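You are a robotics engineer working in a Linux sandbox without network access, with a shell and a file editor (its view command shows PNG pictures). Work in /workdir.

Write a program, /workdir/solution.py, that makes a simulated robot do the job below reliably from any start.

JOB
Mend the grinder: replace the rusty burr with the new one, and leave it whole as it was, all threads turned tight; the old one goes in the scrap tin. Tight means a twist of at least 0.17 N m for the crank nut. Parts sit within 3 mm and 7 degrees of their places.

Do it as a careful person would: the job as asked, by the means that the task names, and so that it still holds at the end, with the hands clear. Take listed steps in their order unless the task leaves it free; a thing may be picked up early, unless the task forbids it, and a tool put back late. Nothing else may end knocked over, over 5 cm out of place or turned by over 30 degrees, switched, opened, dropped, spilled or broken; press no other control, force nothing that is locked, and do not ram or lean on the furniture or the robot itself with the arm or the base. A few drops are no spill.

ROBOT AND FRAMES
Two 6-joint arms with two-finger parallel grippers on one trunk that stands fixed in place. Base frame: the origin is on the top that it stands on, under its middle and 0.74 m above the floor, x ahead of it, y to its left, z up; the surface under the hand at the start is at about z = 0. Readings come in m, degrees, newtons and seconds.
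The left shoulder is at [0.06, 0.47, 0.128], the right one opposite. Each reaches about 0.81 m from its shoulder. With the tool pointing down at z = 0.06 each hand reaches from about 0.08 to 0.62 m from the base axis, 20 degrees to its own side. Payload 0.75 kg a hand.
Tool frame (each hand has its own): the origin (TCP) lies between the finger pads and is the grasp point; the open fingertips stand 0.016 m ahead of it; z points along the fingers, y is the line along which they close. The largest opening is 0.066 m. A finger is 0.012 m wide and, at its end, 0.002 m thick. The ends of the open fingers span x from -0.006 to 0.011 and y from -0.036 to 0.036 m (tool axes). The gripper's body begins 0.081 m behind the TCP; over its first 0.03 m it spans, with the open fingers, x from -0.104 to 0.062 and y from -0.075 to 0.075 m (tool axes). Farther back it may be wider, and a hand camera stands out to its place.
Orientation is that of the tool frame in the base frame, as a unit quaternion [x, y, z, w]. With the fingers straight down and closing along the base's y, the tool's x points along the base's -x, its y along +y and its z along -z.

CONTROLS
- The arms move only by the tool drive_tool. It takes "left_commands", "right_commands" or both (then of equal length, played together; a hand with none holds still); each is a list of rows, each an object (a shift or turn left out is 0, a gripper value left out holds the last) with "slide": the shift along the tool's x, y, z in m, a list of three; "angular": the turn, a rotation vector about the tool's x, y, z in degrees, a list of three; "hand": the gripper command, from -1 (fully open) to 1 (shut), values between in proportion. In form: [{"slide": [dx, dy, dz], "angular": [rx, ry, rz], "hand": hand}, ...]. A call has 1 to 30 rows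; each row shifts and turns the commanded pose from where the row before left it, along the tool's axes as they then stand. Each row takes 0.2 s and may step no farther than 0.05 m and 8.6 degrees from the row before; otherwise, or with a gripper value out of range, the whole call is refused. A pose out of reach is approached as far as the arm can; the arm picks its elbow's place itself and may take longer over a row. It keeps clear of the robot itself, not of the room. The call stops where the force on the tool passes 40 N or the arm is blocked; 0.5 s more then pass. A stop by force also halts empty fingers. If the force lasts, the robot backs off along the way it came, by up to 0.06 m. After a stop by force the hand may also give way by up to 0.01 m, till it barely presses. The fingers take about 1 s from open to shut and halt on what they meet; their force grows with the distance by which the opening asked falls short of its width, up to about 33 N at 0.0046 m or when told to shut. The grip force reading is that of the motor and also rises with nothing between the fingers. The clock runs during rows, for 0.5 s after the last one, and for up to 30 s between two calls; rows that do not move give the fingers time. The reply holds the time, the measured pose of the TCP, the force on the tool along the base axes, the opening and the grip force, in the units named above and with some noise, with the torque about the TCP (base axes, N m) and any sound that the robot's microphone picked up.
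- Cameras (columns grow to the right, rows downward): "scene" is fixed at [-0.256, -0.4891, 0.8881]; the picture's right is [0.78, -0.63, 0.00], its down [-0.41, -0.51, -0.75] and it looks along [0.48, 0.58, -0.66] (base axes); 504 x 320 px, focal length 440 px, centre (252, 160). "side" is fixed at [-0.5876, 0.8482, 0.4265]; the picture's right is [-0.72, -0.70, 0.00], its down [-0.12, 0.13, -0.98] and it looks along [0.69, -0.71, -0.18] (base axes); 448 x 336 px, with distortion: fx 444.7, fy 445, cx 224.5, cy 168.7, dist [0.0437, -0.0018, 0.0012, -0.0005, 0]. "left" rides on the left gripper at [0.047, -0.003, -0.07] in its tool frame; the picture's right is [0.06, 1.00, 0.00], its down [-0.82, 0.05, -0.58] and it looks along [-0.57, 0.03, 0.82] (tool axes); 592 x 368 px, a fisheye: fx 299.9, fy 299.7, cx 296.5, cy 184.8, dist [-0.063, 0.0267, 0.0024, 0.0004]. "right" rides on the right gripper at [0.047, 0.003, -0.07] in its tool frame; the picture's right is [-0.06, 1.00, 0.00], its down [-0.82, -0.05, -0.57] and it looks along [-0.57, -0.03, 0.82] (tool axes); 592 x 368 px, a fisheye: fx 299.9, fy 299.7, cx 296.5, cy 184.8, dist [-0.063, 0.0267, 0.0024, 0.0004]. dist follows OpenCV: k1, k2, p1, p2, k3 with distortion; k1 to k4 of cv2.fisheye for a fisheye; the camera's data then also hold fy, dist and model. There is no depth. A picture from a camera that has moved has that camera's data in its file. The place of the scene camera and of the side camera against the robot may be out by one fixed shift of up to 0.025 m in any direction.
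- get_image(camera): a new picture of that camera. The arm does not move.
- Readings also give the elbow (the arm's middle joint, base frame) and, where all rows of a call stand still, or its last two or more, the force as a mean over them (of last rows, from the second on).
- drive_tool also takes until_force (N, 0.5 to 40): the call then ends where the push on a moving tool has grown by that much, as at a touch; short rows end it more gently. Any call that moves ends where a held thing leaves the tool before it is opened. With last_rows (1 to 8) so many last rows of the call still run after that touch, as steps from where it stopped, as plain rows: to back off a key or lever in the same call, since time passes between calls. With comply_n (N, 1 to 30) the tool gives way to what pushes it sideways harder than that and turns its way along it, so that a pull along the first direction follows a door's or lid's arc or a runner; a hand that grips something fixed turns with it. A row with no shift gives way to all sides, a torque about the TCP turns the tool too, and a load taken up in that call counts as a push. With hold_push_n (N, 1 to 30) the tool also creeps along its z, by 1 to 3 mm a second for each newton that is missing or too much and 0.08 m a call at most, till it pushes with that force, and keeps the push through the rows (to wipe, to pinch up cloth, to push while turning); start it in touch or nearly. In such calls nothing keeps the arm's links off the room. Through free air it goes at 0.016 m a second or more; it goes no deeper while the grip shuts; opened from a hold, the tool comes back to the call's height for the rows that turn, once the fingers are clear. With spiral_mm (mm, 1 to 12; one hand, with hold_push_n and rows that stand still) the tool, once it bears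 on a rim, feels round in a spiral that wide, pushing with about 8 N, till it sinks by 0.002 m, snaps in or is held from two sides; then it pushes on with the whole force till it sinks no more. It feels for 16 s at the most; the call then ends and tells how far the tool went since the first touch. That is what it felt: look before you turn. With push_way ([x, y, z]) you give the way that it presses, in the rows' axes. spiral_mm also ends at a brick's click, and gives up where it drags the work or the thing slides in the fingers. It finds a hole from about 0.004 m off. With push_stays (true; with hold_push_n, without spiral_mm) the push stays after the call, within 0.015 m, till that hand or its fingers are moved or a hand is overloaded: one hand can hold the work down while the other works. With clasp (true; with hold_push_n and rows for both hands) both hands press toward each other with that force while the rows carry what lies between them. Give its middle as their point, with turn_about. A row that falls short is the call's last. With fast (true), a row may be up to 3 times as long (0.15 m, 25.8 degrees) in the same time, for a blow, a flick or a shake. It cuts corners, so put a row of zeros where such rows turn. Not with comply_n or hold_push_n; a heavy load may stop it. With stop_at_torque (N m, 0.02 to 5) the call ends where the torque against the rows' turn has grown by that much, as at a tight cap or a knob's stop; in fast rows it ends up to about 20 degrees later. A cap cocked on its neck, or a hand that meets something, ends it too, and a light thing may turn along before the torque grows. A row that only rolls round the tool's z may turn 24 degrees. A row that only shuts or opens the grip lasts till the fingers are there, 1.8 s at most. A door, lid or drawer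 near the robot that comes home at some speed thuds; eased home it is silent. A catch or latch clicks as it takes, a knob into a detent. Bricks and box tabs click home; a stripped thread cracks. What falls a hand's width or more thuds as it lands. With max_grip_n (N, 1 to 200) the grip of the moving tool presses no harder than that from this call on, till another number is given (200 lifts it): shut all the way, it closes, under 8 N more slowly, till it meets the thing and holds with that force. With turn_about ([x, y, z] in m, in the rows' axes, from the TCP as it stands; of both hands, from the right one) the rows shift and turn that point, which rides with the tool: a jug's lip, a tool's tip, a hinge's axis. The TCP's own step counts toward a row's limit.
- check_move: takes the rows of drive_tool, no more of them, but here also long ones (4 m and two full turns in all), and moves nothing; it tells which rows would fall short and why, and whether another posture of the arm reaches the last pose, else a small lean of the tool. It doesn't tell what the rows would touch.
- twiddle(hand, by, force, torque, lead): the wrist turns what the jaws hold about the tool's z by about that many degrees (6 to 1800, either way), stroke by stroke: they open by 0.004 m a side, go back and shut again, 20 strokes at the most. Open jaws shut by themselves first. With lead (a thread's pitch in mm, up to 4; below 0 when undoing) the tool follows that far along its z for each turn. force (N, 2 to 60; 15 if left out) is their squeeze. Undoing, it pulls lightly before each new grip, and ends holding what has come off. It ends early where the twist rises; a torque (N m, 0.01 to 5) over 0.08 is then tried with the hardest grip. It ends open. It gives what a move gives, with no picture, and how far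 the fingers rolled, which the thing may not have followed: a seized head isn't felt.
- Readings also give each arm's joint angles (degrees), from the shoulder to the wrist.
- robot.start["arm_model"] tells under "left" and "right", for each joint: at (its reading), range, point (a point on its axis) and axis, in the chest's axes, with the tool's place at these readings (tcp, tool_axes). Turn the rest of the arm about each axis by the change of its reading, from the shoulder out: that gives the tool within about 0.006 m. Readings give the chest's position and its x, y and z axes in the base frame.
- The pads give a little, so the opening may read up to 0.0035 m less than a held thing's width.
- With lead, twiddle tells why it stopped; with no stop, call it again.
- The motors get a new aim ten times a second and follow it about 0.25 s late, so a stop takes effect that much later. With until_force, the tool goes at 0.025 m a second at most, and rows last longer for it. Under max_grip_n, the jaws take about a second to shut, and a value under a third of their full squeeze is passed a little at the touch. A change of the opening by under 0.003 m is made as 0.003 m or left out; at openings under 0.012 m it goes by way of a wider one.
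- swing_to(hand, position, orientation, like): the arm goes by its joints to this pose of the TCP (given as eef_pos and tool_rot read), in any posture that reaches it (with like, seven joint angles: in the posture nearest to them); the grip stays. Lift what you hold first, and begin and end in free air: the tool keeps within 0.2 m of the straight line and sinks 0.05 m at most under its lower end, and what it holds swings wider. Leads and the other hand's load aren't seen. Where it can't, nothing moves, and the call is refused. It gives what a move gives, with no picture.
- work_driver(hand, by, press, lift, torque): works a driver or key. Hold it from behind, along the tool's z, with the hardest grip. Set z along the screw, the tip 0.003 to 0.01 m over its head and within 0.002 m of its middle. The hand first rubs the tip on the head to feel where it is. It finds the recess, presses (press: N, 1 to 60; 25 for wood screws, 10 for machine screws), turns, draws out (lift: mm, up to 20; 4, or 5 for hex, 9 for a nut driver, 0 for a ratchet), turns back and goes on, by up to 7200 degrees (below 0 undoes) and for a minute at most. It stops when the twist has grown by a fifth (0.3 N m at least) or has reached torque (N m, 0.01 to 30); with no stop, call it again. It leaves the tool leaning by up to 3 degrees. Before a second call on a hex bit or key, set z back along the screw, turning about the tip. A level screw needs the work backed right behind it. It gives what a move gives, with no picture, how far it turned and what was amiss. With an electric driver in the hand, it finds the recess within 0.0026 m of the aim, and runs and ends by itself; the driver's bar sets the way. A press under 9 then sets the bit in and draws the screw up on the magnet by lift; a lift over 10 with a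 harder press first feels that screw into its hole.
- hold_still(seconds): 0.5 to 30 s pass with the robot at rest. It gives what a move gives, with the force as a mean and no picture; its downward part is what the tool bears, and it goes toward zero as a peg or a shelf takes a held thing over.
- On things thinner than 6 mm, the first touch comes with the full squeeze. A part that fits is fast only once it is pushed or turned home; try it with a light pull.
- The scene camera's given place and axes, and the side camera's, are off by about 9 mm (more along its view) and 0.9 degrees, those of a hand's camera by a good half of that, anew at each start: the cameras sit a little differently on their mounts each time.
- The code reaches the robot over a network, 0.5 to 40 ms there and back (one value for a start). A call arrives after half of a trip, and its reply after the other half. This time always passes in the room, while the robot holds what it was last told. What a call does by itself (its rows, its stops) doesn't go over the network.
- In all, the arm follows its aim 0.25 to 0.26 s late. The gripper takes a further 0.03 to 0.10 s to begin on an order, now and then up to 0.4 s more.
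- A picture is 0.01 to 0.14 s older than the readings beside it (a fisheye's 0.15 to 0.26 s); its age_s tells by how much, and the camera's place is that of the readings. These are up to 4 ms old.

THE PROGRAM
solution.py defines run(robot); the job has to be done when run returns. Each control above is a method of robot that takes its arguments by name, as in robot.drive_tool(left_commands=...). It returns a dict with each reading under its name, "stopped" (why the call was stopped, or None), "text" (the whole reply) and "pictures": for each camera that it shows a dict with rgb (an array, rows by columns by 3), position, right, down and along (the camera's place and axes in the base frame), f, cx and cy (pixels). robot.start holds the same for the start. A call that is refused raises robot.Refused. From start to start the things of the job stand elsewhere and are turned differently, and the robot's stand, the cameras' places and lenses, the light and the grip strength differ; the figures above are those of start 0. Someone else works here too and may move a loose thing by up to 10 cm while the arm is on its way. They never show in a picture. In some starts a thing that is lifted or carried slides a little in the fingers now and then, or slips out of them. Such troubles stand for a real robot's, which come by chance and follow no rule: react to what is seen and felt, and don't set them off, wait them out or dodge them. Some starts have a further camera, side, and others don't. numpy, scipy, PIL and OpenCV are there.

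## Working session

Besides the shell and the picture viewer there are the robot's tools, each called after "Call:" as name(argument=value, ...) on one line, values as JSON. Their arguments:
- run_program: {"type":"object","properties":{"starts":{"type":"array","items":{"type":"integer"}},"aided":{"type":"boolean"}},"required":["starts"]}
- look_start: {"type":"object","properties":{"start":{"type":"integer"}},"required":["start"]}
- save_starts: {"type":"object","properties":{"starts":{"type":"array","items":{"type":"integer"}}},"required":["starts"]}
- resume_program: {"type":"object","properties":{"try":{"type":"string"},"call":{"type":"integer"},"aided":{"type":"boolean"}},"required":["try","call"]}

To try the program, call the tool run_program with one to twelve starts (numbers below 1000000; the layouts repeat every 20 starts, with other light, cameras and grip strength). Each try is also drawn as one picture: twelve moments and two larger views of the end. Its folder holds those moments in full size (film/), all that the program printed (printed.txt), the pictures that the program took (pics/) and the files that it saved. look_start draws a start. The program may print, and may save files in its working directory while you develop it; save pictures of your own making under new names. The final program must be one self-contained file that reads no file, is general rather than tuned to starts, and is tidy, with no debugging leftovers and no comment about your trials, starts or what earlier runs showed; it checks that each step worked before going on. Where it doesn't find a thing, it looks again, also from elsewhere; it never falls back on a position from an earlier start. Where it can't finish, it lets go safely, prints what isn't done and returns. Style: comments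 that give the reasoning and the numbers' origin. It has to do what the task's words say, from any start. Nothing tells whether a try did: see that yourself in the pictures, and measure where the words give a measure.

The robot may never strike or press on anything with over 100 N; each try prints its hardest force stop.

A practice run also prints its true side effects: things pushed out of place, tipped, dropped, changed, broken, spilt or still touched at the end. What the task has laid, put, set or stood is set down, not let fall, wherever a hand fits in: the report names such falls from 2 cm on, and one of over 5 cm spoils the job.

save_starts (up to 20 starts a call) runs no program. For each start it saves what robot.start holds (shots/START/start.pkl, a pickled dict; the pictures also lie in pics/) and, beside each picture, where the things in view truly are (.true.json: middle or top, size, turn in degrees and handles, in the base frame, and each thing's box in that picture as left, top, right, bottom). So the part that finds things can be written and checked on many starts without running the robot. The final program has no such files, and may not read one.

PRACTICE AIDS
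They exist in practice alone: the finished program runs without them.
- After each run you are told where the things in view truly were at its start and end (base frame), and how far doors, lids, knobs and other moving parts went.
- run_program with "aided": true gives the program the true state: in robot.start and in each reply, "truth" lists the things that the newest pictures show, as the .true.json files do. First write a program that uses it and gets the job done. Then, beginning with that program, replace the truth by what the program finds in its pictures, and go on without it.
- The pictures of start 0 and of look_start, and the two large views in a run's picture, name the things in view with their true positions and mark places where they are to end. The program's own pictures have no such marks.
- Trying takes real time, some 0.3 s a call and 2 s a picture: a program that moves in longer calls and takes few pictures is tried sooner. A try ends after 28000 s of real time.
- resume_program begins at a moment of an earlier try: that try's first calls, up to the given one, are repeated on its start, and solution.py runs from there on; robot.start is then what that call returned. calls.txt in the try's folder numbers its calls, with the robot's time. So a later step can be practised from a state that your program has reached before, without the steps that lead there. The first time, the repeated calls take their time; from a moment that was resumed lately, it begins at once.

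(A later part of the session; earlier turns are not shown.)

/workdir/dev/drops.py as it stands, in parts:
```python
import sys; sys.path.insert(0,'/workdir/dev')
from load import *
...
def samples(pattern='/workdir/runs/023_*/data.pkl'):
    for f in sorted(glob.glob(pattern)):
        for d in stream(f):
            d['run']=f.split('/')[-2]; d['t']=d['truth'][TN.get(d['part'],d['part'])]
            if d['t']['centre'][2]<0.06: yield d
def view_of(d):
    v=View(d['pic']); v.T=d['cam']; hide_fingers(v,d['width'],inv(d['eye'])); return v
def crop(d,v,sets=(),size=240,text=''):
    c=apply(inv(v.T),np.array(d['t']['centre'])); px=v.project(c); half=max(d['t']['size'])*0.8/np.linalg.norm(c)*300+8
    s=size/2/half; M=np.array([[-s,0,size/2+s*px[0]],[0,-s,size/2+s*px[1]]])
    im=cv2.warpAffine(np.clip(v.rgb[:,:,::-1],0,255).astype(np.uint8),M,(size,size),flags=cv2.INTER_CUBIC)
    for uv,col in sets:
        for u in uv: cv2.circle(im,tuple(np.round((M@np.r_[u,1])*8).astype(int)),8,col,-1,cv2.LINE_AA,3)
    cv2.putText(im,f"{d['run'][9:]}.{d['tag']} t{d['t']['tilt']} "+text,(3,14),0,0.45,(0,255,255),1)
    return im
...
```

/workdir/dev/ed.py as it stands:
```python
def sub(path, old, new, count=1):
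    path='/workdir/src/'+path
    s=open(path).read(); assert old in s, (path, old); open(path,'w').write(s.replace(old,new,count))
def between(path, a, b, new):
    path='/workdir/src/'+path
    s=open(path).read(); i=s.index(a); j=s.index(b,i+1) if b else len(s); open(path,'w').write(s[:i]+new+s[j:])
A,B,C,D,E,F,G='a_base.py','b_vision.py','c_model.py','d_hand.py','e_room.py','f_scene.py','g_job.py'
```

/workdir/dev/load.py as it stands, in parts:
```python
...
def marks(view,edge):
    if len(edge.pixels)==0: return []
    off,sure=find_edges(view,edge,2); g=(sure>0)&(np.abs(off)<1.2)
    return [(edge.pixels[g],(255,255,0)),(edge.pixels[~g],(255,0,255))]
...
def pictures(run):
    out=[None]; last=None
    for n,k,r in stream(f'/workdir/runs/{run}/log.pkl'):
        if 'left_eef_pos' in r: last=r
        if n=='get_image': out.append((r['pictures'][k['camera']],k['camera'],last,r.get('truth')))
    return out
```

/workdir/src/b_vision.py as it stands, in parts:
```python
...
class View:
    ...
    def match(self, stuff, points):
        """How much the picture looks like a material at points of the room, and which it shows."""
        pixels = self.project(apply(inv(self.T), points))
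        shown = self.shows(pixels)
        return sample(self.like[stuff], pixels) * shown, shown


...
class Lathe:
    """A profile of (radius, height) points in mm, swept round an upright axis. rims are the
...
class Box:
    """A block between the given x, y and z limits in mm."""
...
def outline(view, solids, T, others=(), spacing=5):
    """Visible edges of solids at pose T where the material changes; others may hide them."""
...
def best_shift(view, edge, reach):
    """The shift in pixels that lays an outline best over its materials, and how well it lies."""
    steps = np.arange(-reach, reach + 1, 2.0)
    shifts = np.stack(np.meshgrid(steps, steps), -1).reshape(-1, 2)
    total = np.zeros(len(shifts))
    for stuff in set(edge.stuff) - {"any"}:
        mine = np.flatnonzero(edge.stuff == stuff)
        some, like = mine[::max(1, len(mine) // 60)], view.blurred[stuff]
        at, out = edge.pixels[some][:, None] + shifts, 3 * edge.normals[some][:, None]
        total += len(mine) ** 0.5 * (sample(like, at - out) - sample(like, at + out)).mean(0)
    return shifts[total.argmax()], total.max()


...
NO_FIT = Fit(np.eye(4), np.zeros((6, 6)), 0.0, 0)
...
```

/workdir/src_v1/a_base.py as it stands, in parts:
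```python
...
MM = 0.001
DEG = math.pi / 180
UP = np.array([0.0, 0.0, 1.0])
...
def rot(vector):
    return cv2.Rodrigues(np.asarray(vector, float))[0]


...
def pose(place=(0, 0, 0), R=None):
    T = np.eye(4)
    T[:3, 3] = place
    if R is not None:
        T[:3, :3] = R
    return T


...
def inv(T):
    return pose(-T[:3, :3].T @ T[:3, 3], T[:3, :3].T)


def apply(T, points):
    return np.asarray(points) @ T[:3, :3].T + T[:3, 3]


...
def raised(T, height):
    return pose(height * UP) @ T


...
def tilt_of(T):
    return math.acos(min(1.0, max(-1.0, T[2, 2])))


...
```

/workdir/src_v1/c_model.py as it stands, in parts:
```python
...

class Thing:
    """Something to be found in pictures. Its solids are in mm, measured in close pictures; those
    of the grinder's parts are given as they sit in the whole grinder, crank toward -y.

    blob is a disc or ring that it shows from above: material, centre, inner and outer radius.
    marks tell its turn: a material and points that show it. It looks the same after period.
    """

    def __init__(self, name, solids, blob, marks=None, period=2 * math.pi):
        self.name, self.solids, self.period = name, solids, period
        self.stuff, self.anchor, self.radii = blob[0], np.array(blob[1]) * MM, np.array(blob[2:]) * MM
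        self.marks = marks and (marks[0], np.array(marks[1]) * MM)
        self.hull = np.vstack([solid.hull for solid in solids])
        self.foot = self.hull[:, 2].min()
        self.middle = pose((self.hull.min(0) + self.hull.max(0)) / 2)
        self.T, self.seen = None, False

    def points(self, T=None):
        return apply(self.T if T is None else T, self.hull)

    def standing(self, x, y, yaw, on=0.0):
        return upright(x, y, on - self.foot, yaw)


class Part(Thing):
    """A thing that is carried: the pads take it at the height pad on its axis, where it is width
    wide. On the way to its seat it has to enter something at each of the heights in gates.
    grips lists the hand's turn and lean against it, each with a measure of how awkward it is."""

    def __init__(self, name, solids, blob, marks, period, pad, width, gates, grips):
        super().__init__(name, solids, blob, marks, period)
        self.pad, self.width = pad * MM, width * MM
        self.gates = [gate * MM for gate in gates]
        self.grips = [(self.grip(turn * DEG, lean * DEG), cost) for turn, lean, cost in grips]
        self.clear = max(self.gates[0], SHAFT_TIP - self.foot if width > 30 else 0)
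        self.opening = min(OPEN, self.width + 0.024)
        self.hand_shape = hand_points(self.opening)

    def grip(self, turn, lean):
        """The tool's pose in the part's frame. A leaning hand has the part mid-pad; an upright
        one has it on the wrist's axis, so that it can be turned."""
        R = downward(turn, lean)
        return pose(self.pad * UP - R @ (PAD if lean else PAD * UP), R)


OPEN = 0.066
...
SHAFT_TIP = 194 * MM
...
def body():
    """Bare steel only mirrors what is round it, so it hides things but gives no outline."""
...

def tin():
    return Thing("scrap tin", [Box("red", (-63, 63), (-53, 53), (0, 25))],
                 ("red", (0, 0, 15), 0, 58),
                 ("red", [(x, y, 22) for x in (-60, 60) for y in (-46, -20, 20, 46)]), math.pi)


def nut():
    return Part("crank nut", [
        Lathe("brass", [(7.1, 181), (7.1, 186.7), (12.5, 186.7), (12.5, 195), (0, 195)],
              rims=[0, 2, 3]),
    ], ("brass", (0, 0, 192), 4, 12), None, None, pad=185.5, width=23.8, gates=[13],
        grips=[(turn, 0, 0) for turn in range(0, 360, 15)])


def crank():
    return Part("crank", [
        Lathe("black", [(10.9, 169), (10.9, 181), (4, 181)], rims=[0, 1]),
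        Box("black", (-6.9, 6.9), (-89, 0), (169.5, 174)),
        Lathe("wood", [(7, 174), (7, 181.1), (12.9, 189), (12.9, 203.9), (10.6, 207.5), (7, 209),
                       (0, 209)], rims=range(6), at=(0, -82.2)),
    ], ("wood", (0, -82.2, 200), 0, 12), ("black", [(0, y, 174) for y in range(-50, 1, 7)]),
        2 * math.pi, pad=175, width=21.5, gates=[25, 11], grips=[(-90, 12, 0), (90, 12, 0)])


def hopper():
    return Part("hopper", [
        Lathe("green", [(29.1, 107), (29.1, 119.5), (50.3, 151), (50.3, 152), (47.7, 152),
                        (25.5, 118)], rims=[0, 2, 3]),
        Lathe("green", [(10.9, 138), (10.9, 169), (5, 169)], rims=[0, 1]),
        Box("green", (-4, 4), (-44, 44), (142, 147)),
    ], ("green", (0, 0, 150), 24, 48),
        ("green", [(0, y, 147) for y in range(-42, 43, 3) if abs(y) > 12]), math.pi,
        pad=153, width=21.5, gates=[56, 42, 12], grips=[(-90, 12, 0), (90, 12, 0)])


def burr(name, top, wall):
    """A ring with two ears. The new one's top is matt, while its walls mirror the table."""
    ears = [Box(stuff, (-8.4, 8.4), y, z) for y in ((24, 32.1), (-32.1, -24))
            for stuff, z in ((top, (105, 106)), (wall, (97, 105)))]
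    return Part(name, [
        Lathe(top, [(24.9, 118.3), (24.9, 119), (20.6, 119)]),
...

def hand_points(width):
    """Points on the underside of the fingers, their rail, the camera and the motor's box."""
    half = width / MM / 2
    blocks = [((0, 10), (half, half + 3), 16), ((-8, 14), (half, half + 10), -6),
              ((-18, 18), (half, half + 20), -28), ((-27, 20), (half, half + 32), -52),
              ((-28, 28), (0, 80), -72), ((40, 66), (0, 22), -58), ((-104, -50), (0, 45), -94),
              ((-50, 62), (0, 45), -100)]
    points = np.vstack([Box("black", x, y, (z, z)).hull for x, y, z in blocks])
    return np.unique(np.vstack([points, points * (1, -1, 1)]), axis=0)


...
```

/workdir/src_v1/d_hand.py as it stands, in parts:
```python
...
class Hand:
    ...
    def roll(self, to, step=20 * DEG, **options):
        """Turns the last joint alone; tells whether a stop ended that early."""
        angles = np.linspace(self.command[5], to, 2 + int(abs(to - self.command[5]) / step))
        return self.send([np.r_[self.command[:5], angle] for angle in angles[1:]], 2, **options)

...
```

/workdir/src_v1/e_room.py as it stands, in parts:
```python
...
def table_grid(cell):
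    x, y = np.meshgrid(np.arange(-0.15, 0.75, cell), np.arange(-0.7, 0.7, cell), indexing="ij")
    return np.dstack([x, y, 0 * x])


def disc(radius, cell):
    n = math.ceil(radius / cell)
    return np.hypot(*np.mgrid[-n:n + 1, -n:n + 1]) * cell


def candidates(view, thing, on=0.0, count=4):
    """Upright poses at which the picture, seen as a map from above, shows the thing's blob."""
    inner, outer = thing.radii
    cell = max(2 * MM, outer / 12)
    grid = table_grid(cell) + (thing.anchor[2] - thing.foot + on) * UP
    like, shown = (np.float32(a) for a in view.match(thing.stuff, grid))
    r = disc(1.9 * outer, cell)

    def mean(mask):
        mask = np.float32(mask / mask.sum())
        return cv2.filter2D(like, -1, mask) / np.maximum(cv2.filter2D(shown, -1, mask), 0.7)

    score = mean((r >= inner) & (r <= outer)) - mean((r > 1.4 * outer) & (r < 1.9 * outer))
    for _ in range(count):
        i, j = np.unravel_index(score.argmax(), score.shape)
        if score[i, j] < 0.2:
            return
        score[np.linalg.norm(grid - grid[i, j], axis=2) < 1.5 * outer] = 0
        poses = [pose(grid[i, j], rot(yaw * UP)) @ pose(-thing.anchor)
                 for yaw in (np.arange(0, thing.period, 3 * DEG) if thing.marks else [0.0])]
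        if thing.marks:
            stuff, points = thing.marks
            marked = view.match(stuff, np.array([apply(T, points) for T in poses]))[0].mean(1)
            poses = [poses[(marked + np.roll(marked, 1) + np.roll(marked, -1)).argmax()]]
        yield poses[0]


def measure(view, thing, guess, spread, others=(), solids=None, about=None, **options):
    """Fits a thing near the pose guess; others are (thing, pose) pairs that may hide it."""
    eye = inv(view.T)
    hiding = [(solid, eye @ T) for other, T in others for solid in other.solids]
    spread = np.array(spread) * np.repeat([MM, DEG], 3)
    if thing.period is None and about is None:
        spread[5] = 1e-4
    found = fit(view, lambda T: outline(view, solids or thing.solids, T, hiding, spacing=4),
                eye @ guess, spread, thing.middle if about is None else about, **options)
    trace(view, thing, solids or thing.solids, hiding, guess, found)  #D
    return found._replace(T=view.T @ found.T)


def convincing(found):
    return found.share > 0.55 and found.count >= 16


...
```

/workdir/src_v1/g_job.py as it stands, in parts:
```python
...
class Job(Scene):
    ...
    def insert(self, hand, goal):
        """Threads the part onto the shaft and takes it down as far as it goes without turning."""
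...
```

View /workdir/v/a.png

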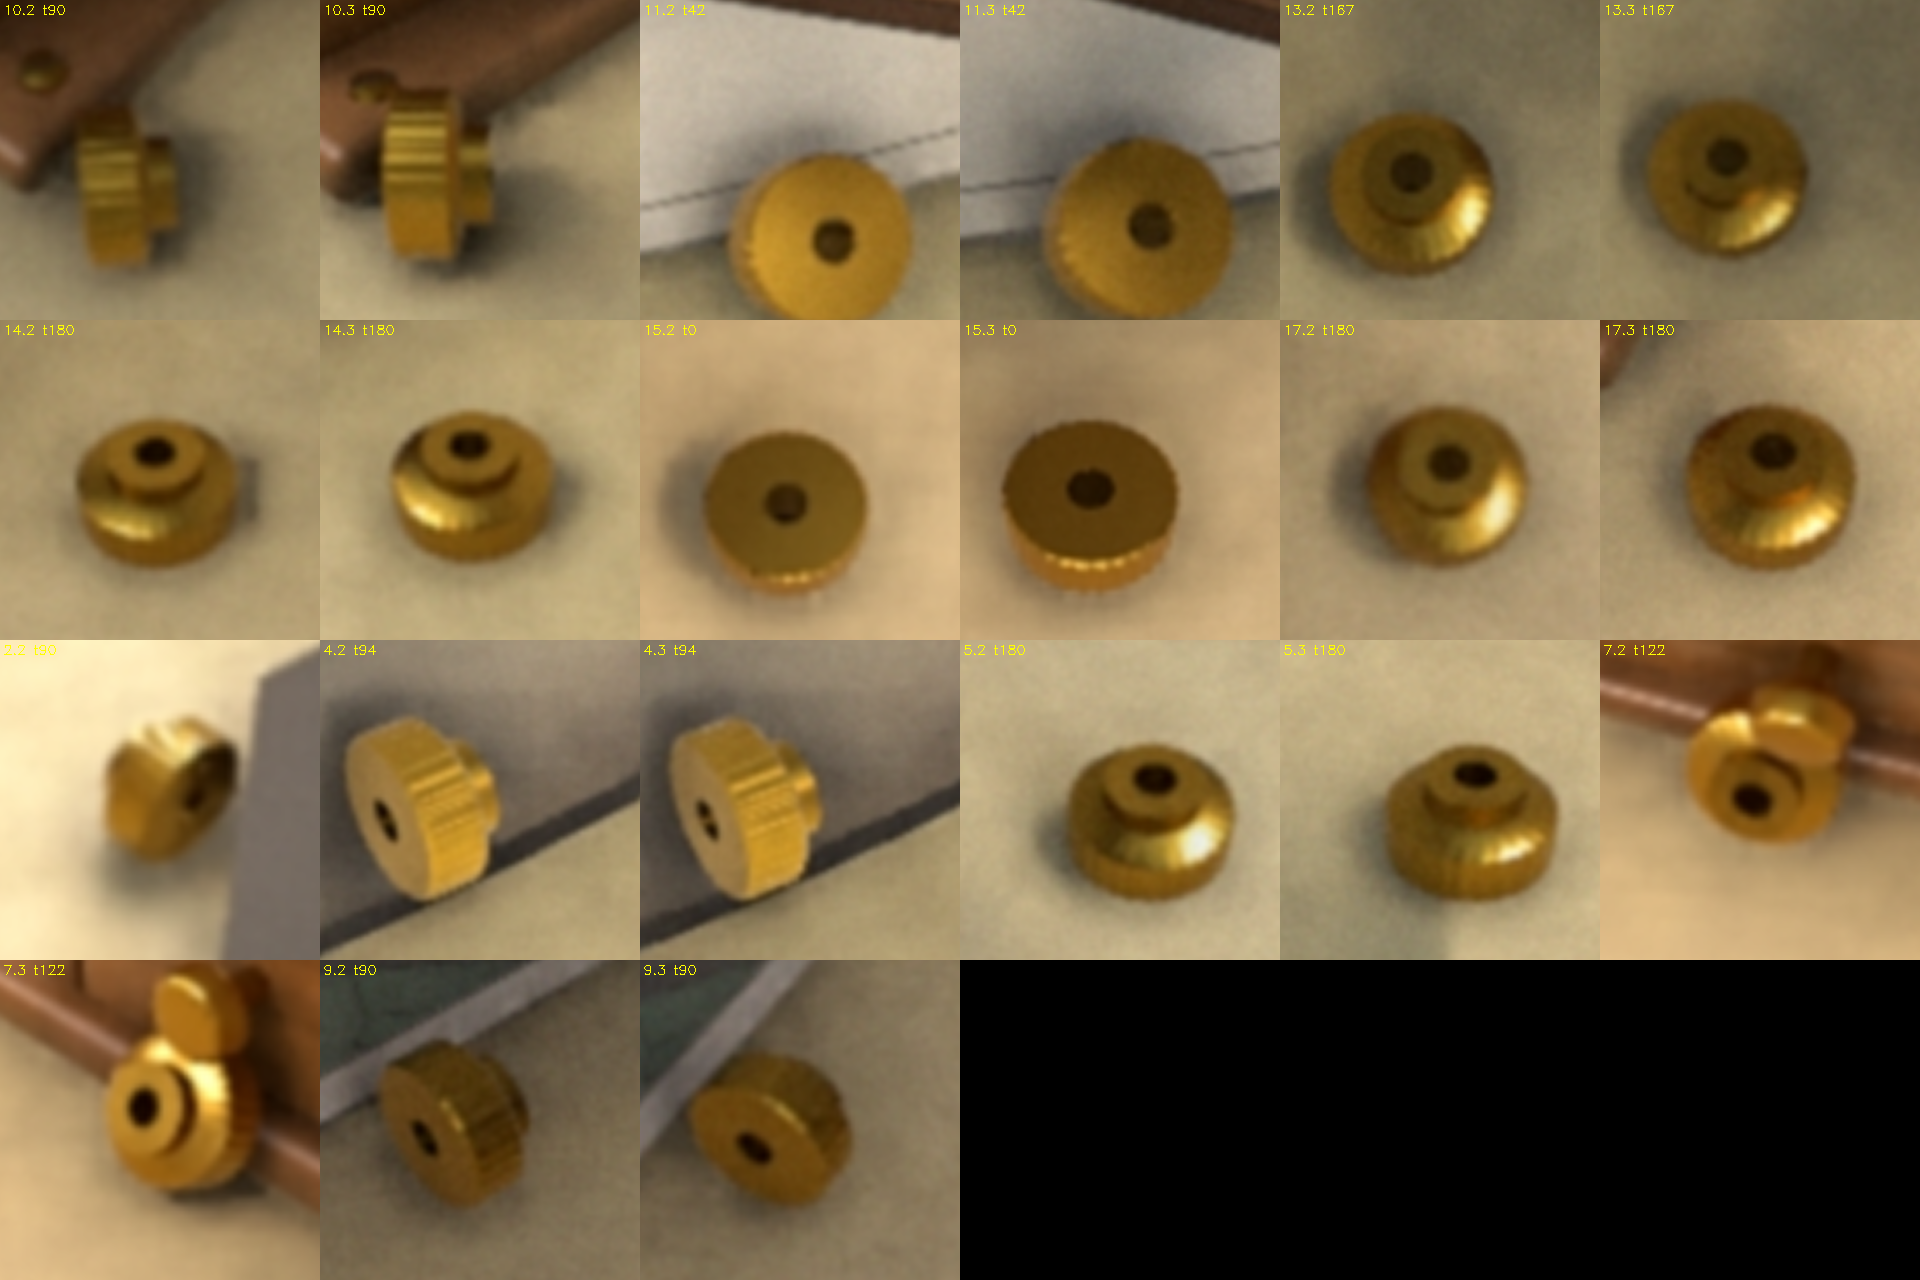

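```bash
cd /workdir && cat > /tmp/e3.py <<'EOF'
import sys; sys.path.insert(0,'/workdir/dev')
from ed import *
between(C,'class Thing:','class Part(','''class Thing:
    """Something to be found in pictures. Its solids are in mm, measured in close pictures; those
    of the grinder's parts are given as they sit in the whole grinder, crank toward -y.

    blob is a disc or ring that it shows from above: material, centre, inner and outer radius.
    It looks the same after a turn by period (0: any turn). rests are the ways it can lie on a
    table, as a tilt about y after a turn about z, in degrees.
    """

    def __init__(self, name, solids, blob, period=2 * math.pi, rests=((0, 0),)):
        self.name, self.solids, self.period, self.stuff = name, solids, period, blob[0]
        self.anchor, self.radii = np.array(blob[1]) * MM, np.array(blob[2:]) * MM
        self.rests = [rot([0, tilt * DEG, 0]) @ rot(turn * DEG * UP) for tilt, turn in rests]
        self.hull = np.vstack([solid.hull for solid in solids])
        self.foot = self.hull[:, 2].min()
        self.middle = pose((self.hull.min(0) + self.hull.max(0)) / 2)
        self.T, self.seen = None, False

    def points(self, T=None):
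        return apply(self.T if T is None else T, self.hull)

    def centre(self, T=None):
        return ((self.T if T is None else T) @ self.middle)[:3, 3]

    def lying(self, place, R):
        """The pose with the turn R whose middle is over place and whose lowest point is at it."""
        T = pose(place, R) @ inv(self.middle)
        return raised(T, place[2] - self.points(T)[:, 2].min())


''')
between(C,'class Part(','    def grip(','''class Part(Thing):
    """A thing that is carried: the pads take it at the height pad on its axis, where it is width
    wide. On the way to its seat it has to enter something at each of the heights in gates.
    grips lists the hand's turn and lean against it, each with a measure of how awkward it is."""

    def __init__(self, name, solids, blob, period, rests, pad, width, gates, grips):
        super().__init__(name, solids, blob, period, rests)
        self.pad, self.width = pad * MM, width * MM
        self.gates = [gate * MM for gate in gates]
        self.grips = [(self.grip(turn * DEG, lean * DEG), cost) for turn, lean, cost in grips]
        self.clear = max(self.gates[0], SHAFT_TIP - self.foot if width > 30 else 0)
        self.opening = min(OPEN, self.width + 0.024)
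        self.hand_shape = hand_points(self.opening)

''')
between(C,'def tin():','def hand_points(','''def tin():
    return Thing("scrap tin", [Box("red", (-63, 63), (-53, 53), (0, 25))],
                 ("red", (0, 0, 15), 0, 58), math.pi)


def nut():
    return Part("crank nut", [
        Lathe("brass", [(3.2, 181), (7, 181), (7, 186), (12.5, 186), (12.5, 195), (3.2, 195),
                        (3.2, 181)], rims=[0, 1, 3, 4, 5], sharp=True),
    ], ("brass", (0, 0, 190), 4, 12), 0, [(0, 0), (43, 0), (90, 0), (180, 0)],
        pad=185.5, width=23.8, gates=[13], grips=[(turn, 0, 0) for turn in range(0, 360, 15)])


def crank():
    return Part("crank", [
        Lathe("black", [(4, 169), (10.9, 169), (10.9, 181), (4, 181)], rims=[1, 2]),
        Box("black", (-6.9, 6.9), (-89, 0), (169.5, 174)),
        Lathe("wood", [(7, 174), (7, 181.1), (12.9, 189), (12.9, 203.9), (10.6, 207.5), (7, 209),
                       (0, 209)], rims=range(6), at=(0, -82.2)),
    ], ("wood", (0, -82.2, 197), 0, 12), 2 * math.pi,
        [(tilt, 0) for tilt in (0, 75, -75, 132, -132)],
        pad=175, width=21.5, gates=[25, 11], grips=[(-90, 12, 0), (90, 12, 0)])


def hopper():
    return Part("hopper", [
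        Lathe("green", [(25.5, 107), (29.1, 107), (29.1, 119.5), (50.3, 151), (50.3, 152),
                        (47.7, 152), (25.5, 118), (25.5, 107)], rims=[0, 1, 3, 4], sharp=True),
        Lathe("green", [(5, 138), (10.9, 138), (10.9, 169), (5, 169)], rims=[1, 2], sharp=True),
        Box("green", (-4, 4), (-44, 44), (142, 147), sharp=True),
    ], ("green", (0, 0, 145), 20, 46), math.pi, [(0, 0), (64, 0), (157, 0), (180, 0)],
        pad=153, width=21.5, gates=[56, 42, 12], grips=[(-90, 12, 0), (90, 12, 0)])


def burr(name, face, wall):
    """A ring with two ears. The new one's faces look grey, while its walls mirror the table."""
    ears = [Box(face, (-8.4, 8.4), y, (97, 106), sharp=True) for y in ((24, 32.1), (-32.1, -24))]
    return Part(name, [
        Lathe(face, [(24.9, 118.3), (24.9, 119), (20.6, 119)], rims=[1, 2], sharp=True),
        Lathe(face, [(16.6, 97), (24.9, 97), (24.9, 97.7)], rims=[0, 1], sharp=True),
        Lathe(wall, [(24.9, 97.7), (24.9, 118.3)], rims=[]),
        Lathe(wall, [(20.6, 119), (16.6, 97)], rims=[]),
    ] + ears, (face, (0, 0, 108), 17, 25), math.pi,
        [(0, 0), (90, -30), (90, 0), (90, 30), (180, 0)],
        pad=114.3, width=49.5, gates=[11],
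        grips=[(ear + turn, lean, (turn / 60) ** 2 + (lean > 12) / 2) for ear in (-90, 90)
               for turn in range(-60, 61, 15) for lean in (12, 24)])


''')
between(E,'def candidates(','def measure(','''def blobs(view, thing, on=0.0, count=4):
    """Places at which the picture, seen as a map from above, shows the thing's blob."""
    inner, outer = thing.radii
    cell = max(2 * MM, outer / 12)
    grid = table_grid(cell) + (thing.anchor[2] - thing.foot + on) * UP
    like, shown = (np.float32(a) for a in view.match(thing.stuff, grid))
    r = disc(2.1 * outer, cell)

    def mean(mask):
        mask = np.float32(mask / mask.sum())
        return cv2.filter2D(like, -1, mask) / np.maximum(cv2.filter2D(shown, -1, mask), 0.7)

    score = mean((r >= inner) & (r <= outer)) - mean((r > 1.6 * outer) & (r < 2.1 * outer))
    for _ in range(count):
        i, j = np.unravel_index(score.argmax(), score.shape)
        if score[i, j] < 0.15:
            return
        score[np.linalg.norm(grid - grid[i, j], axis=2) < 1.5 * outer] = 0
        yield grid[i, j]


def guesses(view, thing, place, on):
    """For each way a thing can rest, the turns that lay its outline best round a blob."""
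    eye = view.T[:3, 3]
    pixel = np.linalg.norm(place - eye) / view.focal[0]
    extent = np.linalg.norm(thing.hull - thing.anchor, axis=1).max()
    step = np.clip(7 * pixel / extent, 4 * DEG, 20 * DEG)
    for rest in thing.rests:
        height = apply(thing.lying(on * UP, rest), thing.anchor)[2]
        at = eye + (place - eye) * (height - eye[2]) / (place[2] - eye[2])
        period = thing.period if abs(rest[2, 2]) > 0.99 else 2 * math.pi
        poses = [pose(at, rot(yaw * UP) @ rest) @ pose(-thing.anchor)
                 for yaw in np.linspace(0, period, 1 + int(period / step), endpoint=False)]
        scores = np.array([best_shift(view, outline(view, thing.solids, inv(view.T) @ T),
                                      SEEK * extent ** 0.5 / pixel)[1] for T in poses])
        peaks = scores * (scores >= np.maximum(np.roll(scores, 1), np.roll(scores, -1)))
        yield from (poses[i] for i in np.argsort(-peaks)[:3] if peaks[i] > 0)


SEEK = 0.04


def identify(view, thing, poses, others=()):
    """The best fit from any of the poses: resting as guessed, or leaning on something."""
    def refit(T, tilt, **options):
        return measure(view, thing, T, (8, 8, 3, tilt, tilt, 10), others,
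                       about=inv(T) @ pose(thing.centre(T)), **options)

    fits = sorted((refit(T, 0.6, shift=18) for T in poses), key=evidence, reverse=True)
    best = fits[0] if fits else NO_FIT
    for found in fits[:3] if len(thing.rests) > 1 else ():
        found = refit(found.T, 15) if found.count else found
        if evidence(found) > 1.15 * evidence(best):
            best = found
    return best


''')
sub(E,'''    if thing.period is None and about is None:
        spread[5] = 1e-4
''','')
sub(E,'''def convincing(found):''','''def evidence(found):
    """Edge points that bear a fit out, less half as many as do not."""
    return found.count * (1.5 - 0.5 / max(found.share, 0.01))


def convincing(found):''')
sub(B,'''    steps = np.arange(-reach, reach + 1, 2.0)
''','''    steps = np.linspace(-reach, reach, 2 * int(reach / 2.5) + 1) * (reach >= 2.5)
''')
EOF
python3 /tmp/e3.py && cat > dev/idtest.py <<'EOF'
import sys,time; sys.path.insert(0,'/workdir/dev')
from drops import *
from multiprocessing import Pool
cv2.setNumThreads(1)
def make(n): return {'crank nut':nut,'crank':crank,'hopper':hopper,'rusty burr':lambda:burr("rusty burr", "rust", "rust"),'new burr':lambda:burr("new burr", "steel", "mirror")}[n]()
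def one(d):
    t0=time.time(); v=view_of(d); th=make(d['part']); c=np.array(d['t']['centre']); B=body(); B.T=d['body']
    res=[]
    for k,p in enumerate(blobs(v,th)):
        if np.linalg.norm((p-c)[:2])<(0.065 if th.name=='crank' else 0.04):
            res.append((identify(v,th,guesses(v,th,p,0),[(B,B.T)]),k))
    if not res: return crop(d,v,text='NOBLOB'),f"{d['run']} {d['part']} {d['tag']} t{d['t']['tilt']} NOBLOB"
    f,k=max(res,key=lambda r:evidence(r[0]))
    e=outline(v,th.solids,inv(v.T)@f.T,[(s,inv(v.T)@B.T) for s in B.solids],4) if f.count else None
    tilt=tilt_of(f.T)/DEG; err=(th.centre(f.T)-c)*1000
    ok=abs(tilt-d['t']['tilt'])<12 and np.linalg.norm(err)<14
    return crop(d,v,marks(v,e) if e else [],text=f'{tilt:.0f} {f.share:.2f}/{f.count}'+('' if ok else ' BAD')),f"{d['run']} {d['part']} {d['tag']} t{d['t']['tilt']} -> {tilt:.0f} err {err.round()} share {f.share:.2f} n {f.count} blob {k} {time.time()-t0:.1f}s {'' if ok else 'BAD'}"
if __name__=='__main__':
    tags=[int(x) for x in sys.argv[1].split(',')]
    D=[d for d in samples(*([sys.argv[3]] if len(sys.argv)>3 else [])) if d['tag'] in tags and (len(sys.argv)<3 or sys.argv[2] in d['part']) and d['t']['call']>0]
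    D=[d for d in D if not (d['part']=='new burr' and d['run'] in ('023_start13','023_start3','023_start7'))]
    D.sort(key=lambda d:d['part'])
    R=Pool(2).map(one,D,1)
    for _,s in R: print(s)
    grid([r[0] for r in R][:48],8,'/workdir/v/a.png')
EOF
OMP_NUM_THREADS=1 OPENBLAS_NUM_THREADS=1 python3 dev/idtest.py 2
```

```text
023_start10 crank 2 t75 -> 72 err [-6.  2. -1.] share 0.73 n 119 blob 0 2.6s 
023_start11 crank 2 t75 -> 75 err [-6.  7. -3.] share 0.72 n 137 blob 0 2.4s 
023_start14 crank 2 t75 -> 75 err [-3.  1. -2.] share 0.90 n 159 blob 0 3.8s 
023_start15 crank 2 t75 -> 78 err [ 1.  4. -2.] share 0.92 n 205 blob 0 2.0s 
023_start17 crank 2 t75 -> 75 err [-0. -1. -1.] share 0.74 n 125 blob 0 2.1s 
023_start2 crank 2 t0 -> 0 err [-4. -1. -1.] share 0.93 n 135 blob 0 5.2s 
023_start4 crank 2 t75 -> 75 err [-0.  2. -2.] share 0.77 n 145 blob 0 3.6s 
023_start5 crank 2 t147 NOBLOB
023_start7 crank 2 t75 -> 76 err [ 4. -1. -2.] share 0.88 n 171 blob 0 2.0s 
023_start9 crank 2 t75 -> 75 err [ 0. -1. -3.] share 0.84 n 149 blob 0 2.0s 
023_start10 crank nut 2 t90 -> 90 err [-6.  2. -0.] share 0.90 n 44 blob 0 0.4s 
023_start11 crank nut 2 t42 -> 43 err [-13.   6.  -2.] share 0.74 n 59 blob 0 0.4s BAD
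023_start13 crank nut 2 t167 -> 180 err [ 5.  1. -5.] share 0.77 n 79 blob 0 0.4s BAD
023_start14 crank nut 2 t180 -> 180 err [ 0.  0. -1.] share 0.96 n 81 blob 0 0.4s 
023_start15 crank nut 2 t0 -> 0 err [ 1.  5. -4.] share 0.87 n 59 blob 0 0.4s 
023_start17 crank nut 2 t180 -> 180 err [-1.  0.  0.] share 0.87 n 75 blob 0 0.4s 
023_start2 crank nut 2 t90 -> 90 err [-5. -1. -2.] share 0.81 n 50 blob 0 0.4s 
023_start4 crank nut 2 t94 -> 95 err [-1. 10.  5.] share 0.76 n 71 blob 0 0.6s 
023_start5 crank nut 2 t180 -> 180 err [-4.  2. -1.] share 0.88 n 92 blob 0 0.4s 
023_start7 crank nut 2 t122 -> 43 err [ 5.  2. -5.] share 0.82 n 37 blob 0 0.4s BAD
023_start9 crank nut 2 t90 -> 90 err [ 3.  2. -2.] share 0.92 n 80 blob 0 0.4s 
023_start10 hopper 2 t157 -> 61 err [-9. 12.  5.] share 0.36 n 134 blob 0 1.4s BAD
023_start11 hopper 2 t156 -> 156 err [-9.  5. -3.] share 0.57 n 211 blob 0 1.4s 
023_start14 hopper 2 t0 -> 1 err [-2.  0. -2.] share 0.91 n 336 blob 0 1.1s 
023_start15 hopper 2 t0 -> 0 err [-3. -0. -3.] share 0.83 n 342 blob 0 1.4s 
023_start17 hopper 2 t180 -> 180 err [-1.  4. -2.] share 0.62 n 334 blob 0 1.5s 
023_start2 hopper 2 t178 -> 180 err [-5. -0. -0.] share 0.57 n 297 blob 0 1.5s 
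023_start4 hopper 2 t0 -> 0 err [-2.  2. -0.] share 0.80 n 328 blob 0 1.5s 
023_start5 hopper 2 t157 -> 157 err [-2.  1. -3.] share 0.66 n 283 blob 0 1.5s 
023_start7 hopper 2 t0 -> 0 err [ 3.  0. -2.] share 0.81 n 325 blob 0 1.4s 
023_start9 hopper 2 t180 -> 180 err [ 2.  5. -1.] share 0.78 n 193 blob 0 0.9s 
023_start10 new burr 2 t180 -> 180 err [-7.  1.  3.] share 0.69 n 161 blob 1 1.2s 
023_start11 new burr 2 t180 -> 180 err [-7.  5. -1.] share 0.69 n 152 blob 0 1.2s 
023_start14 new burr 2 t180 -> 179 err [-2.  2. -1.] share 0.68 n 157 blob 0 1.1s 
023_start17 new burr 2 t180 -> 180 err [-2.  1.  0.] share 0.71 n 165 blob 0 1.2s 
023_start5 new burr 2 t180 -> 180 err [-3.  2. -1.] share 0.61 n 132 blob 0 1.1s 
023_start9 new burr 2 t180 -> 179 err [-1.  4. -2.] share 0.75 n 156 blob 0 1.2s 
023_start10 rusty burr 2 t0 -> 1 err [-7.  1. -0.] share 0.85 n 218 blob 0 1.9s 
023_start11 rusty burr 2 t180 -> 179 err [-8.  4.  0.] share 0.75 n 169 blob 0 1.1s 
023_start14 rusty burr 2 t180 -> 179 err [-3. -0. -0.] share 0.77 n 180 blob 0 1.1s 
023_start4 rusty burr 2 t0 -> 0 err [1. 2. 1.] share 0.83 n 171 blob 0 1.6s 
023_start5 rusty burr 2 t90 -> 90 err [-4. -0. -4.] share 0.76 n 108 blob 0 0.7s 
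023_start7 rusty burr 2 t178 -> 179 err [ 5.  0. -2.] share 0.72 n 160 blob 0 1.1s 
023_start9 rusty burr 2 t180 -> 179 err [ 1.  2. -1.] share 0.79 n 178 blob 0 1.8s 
```

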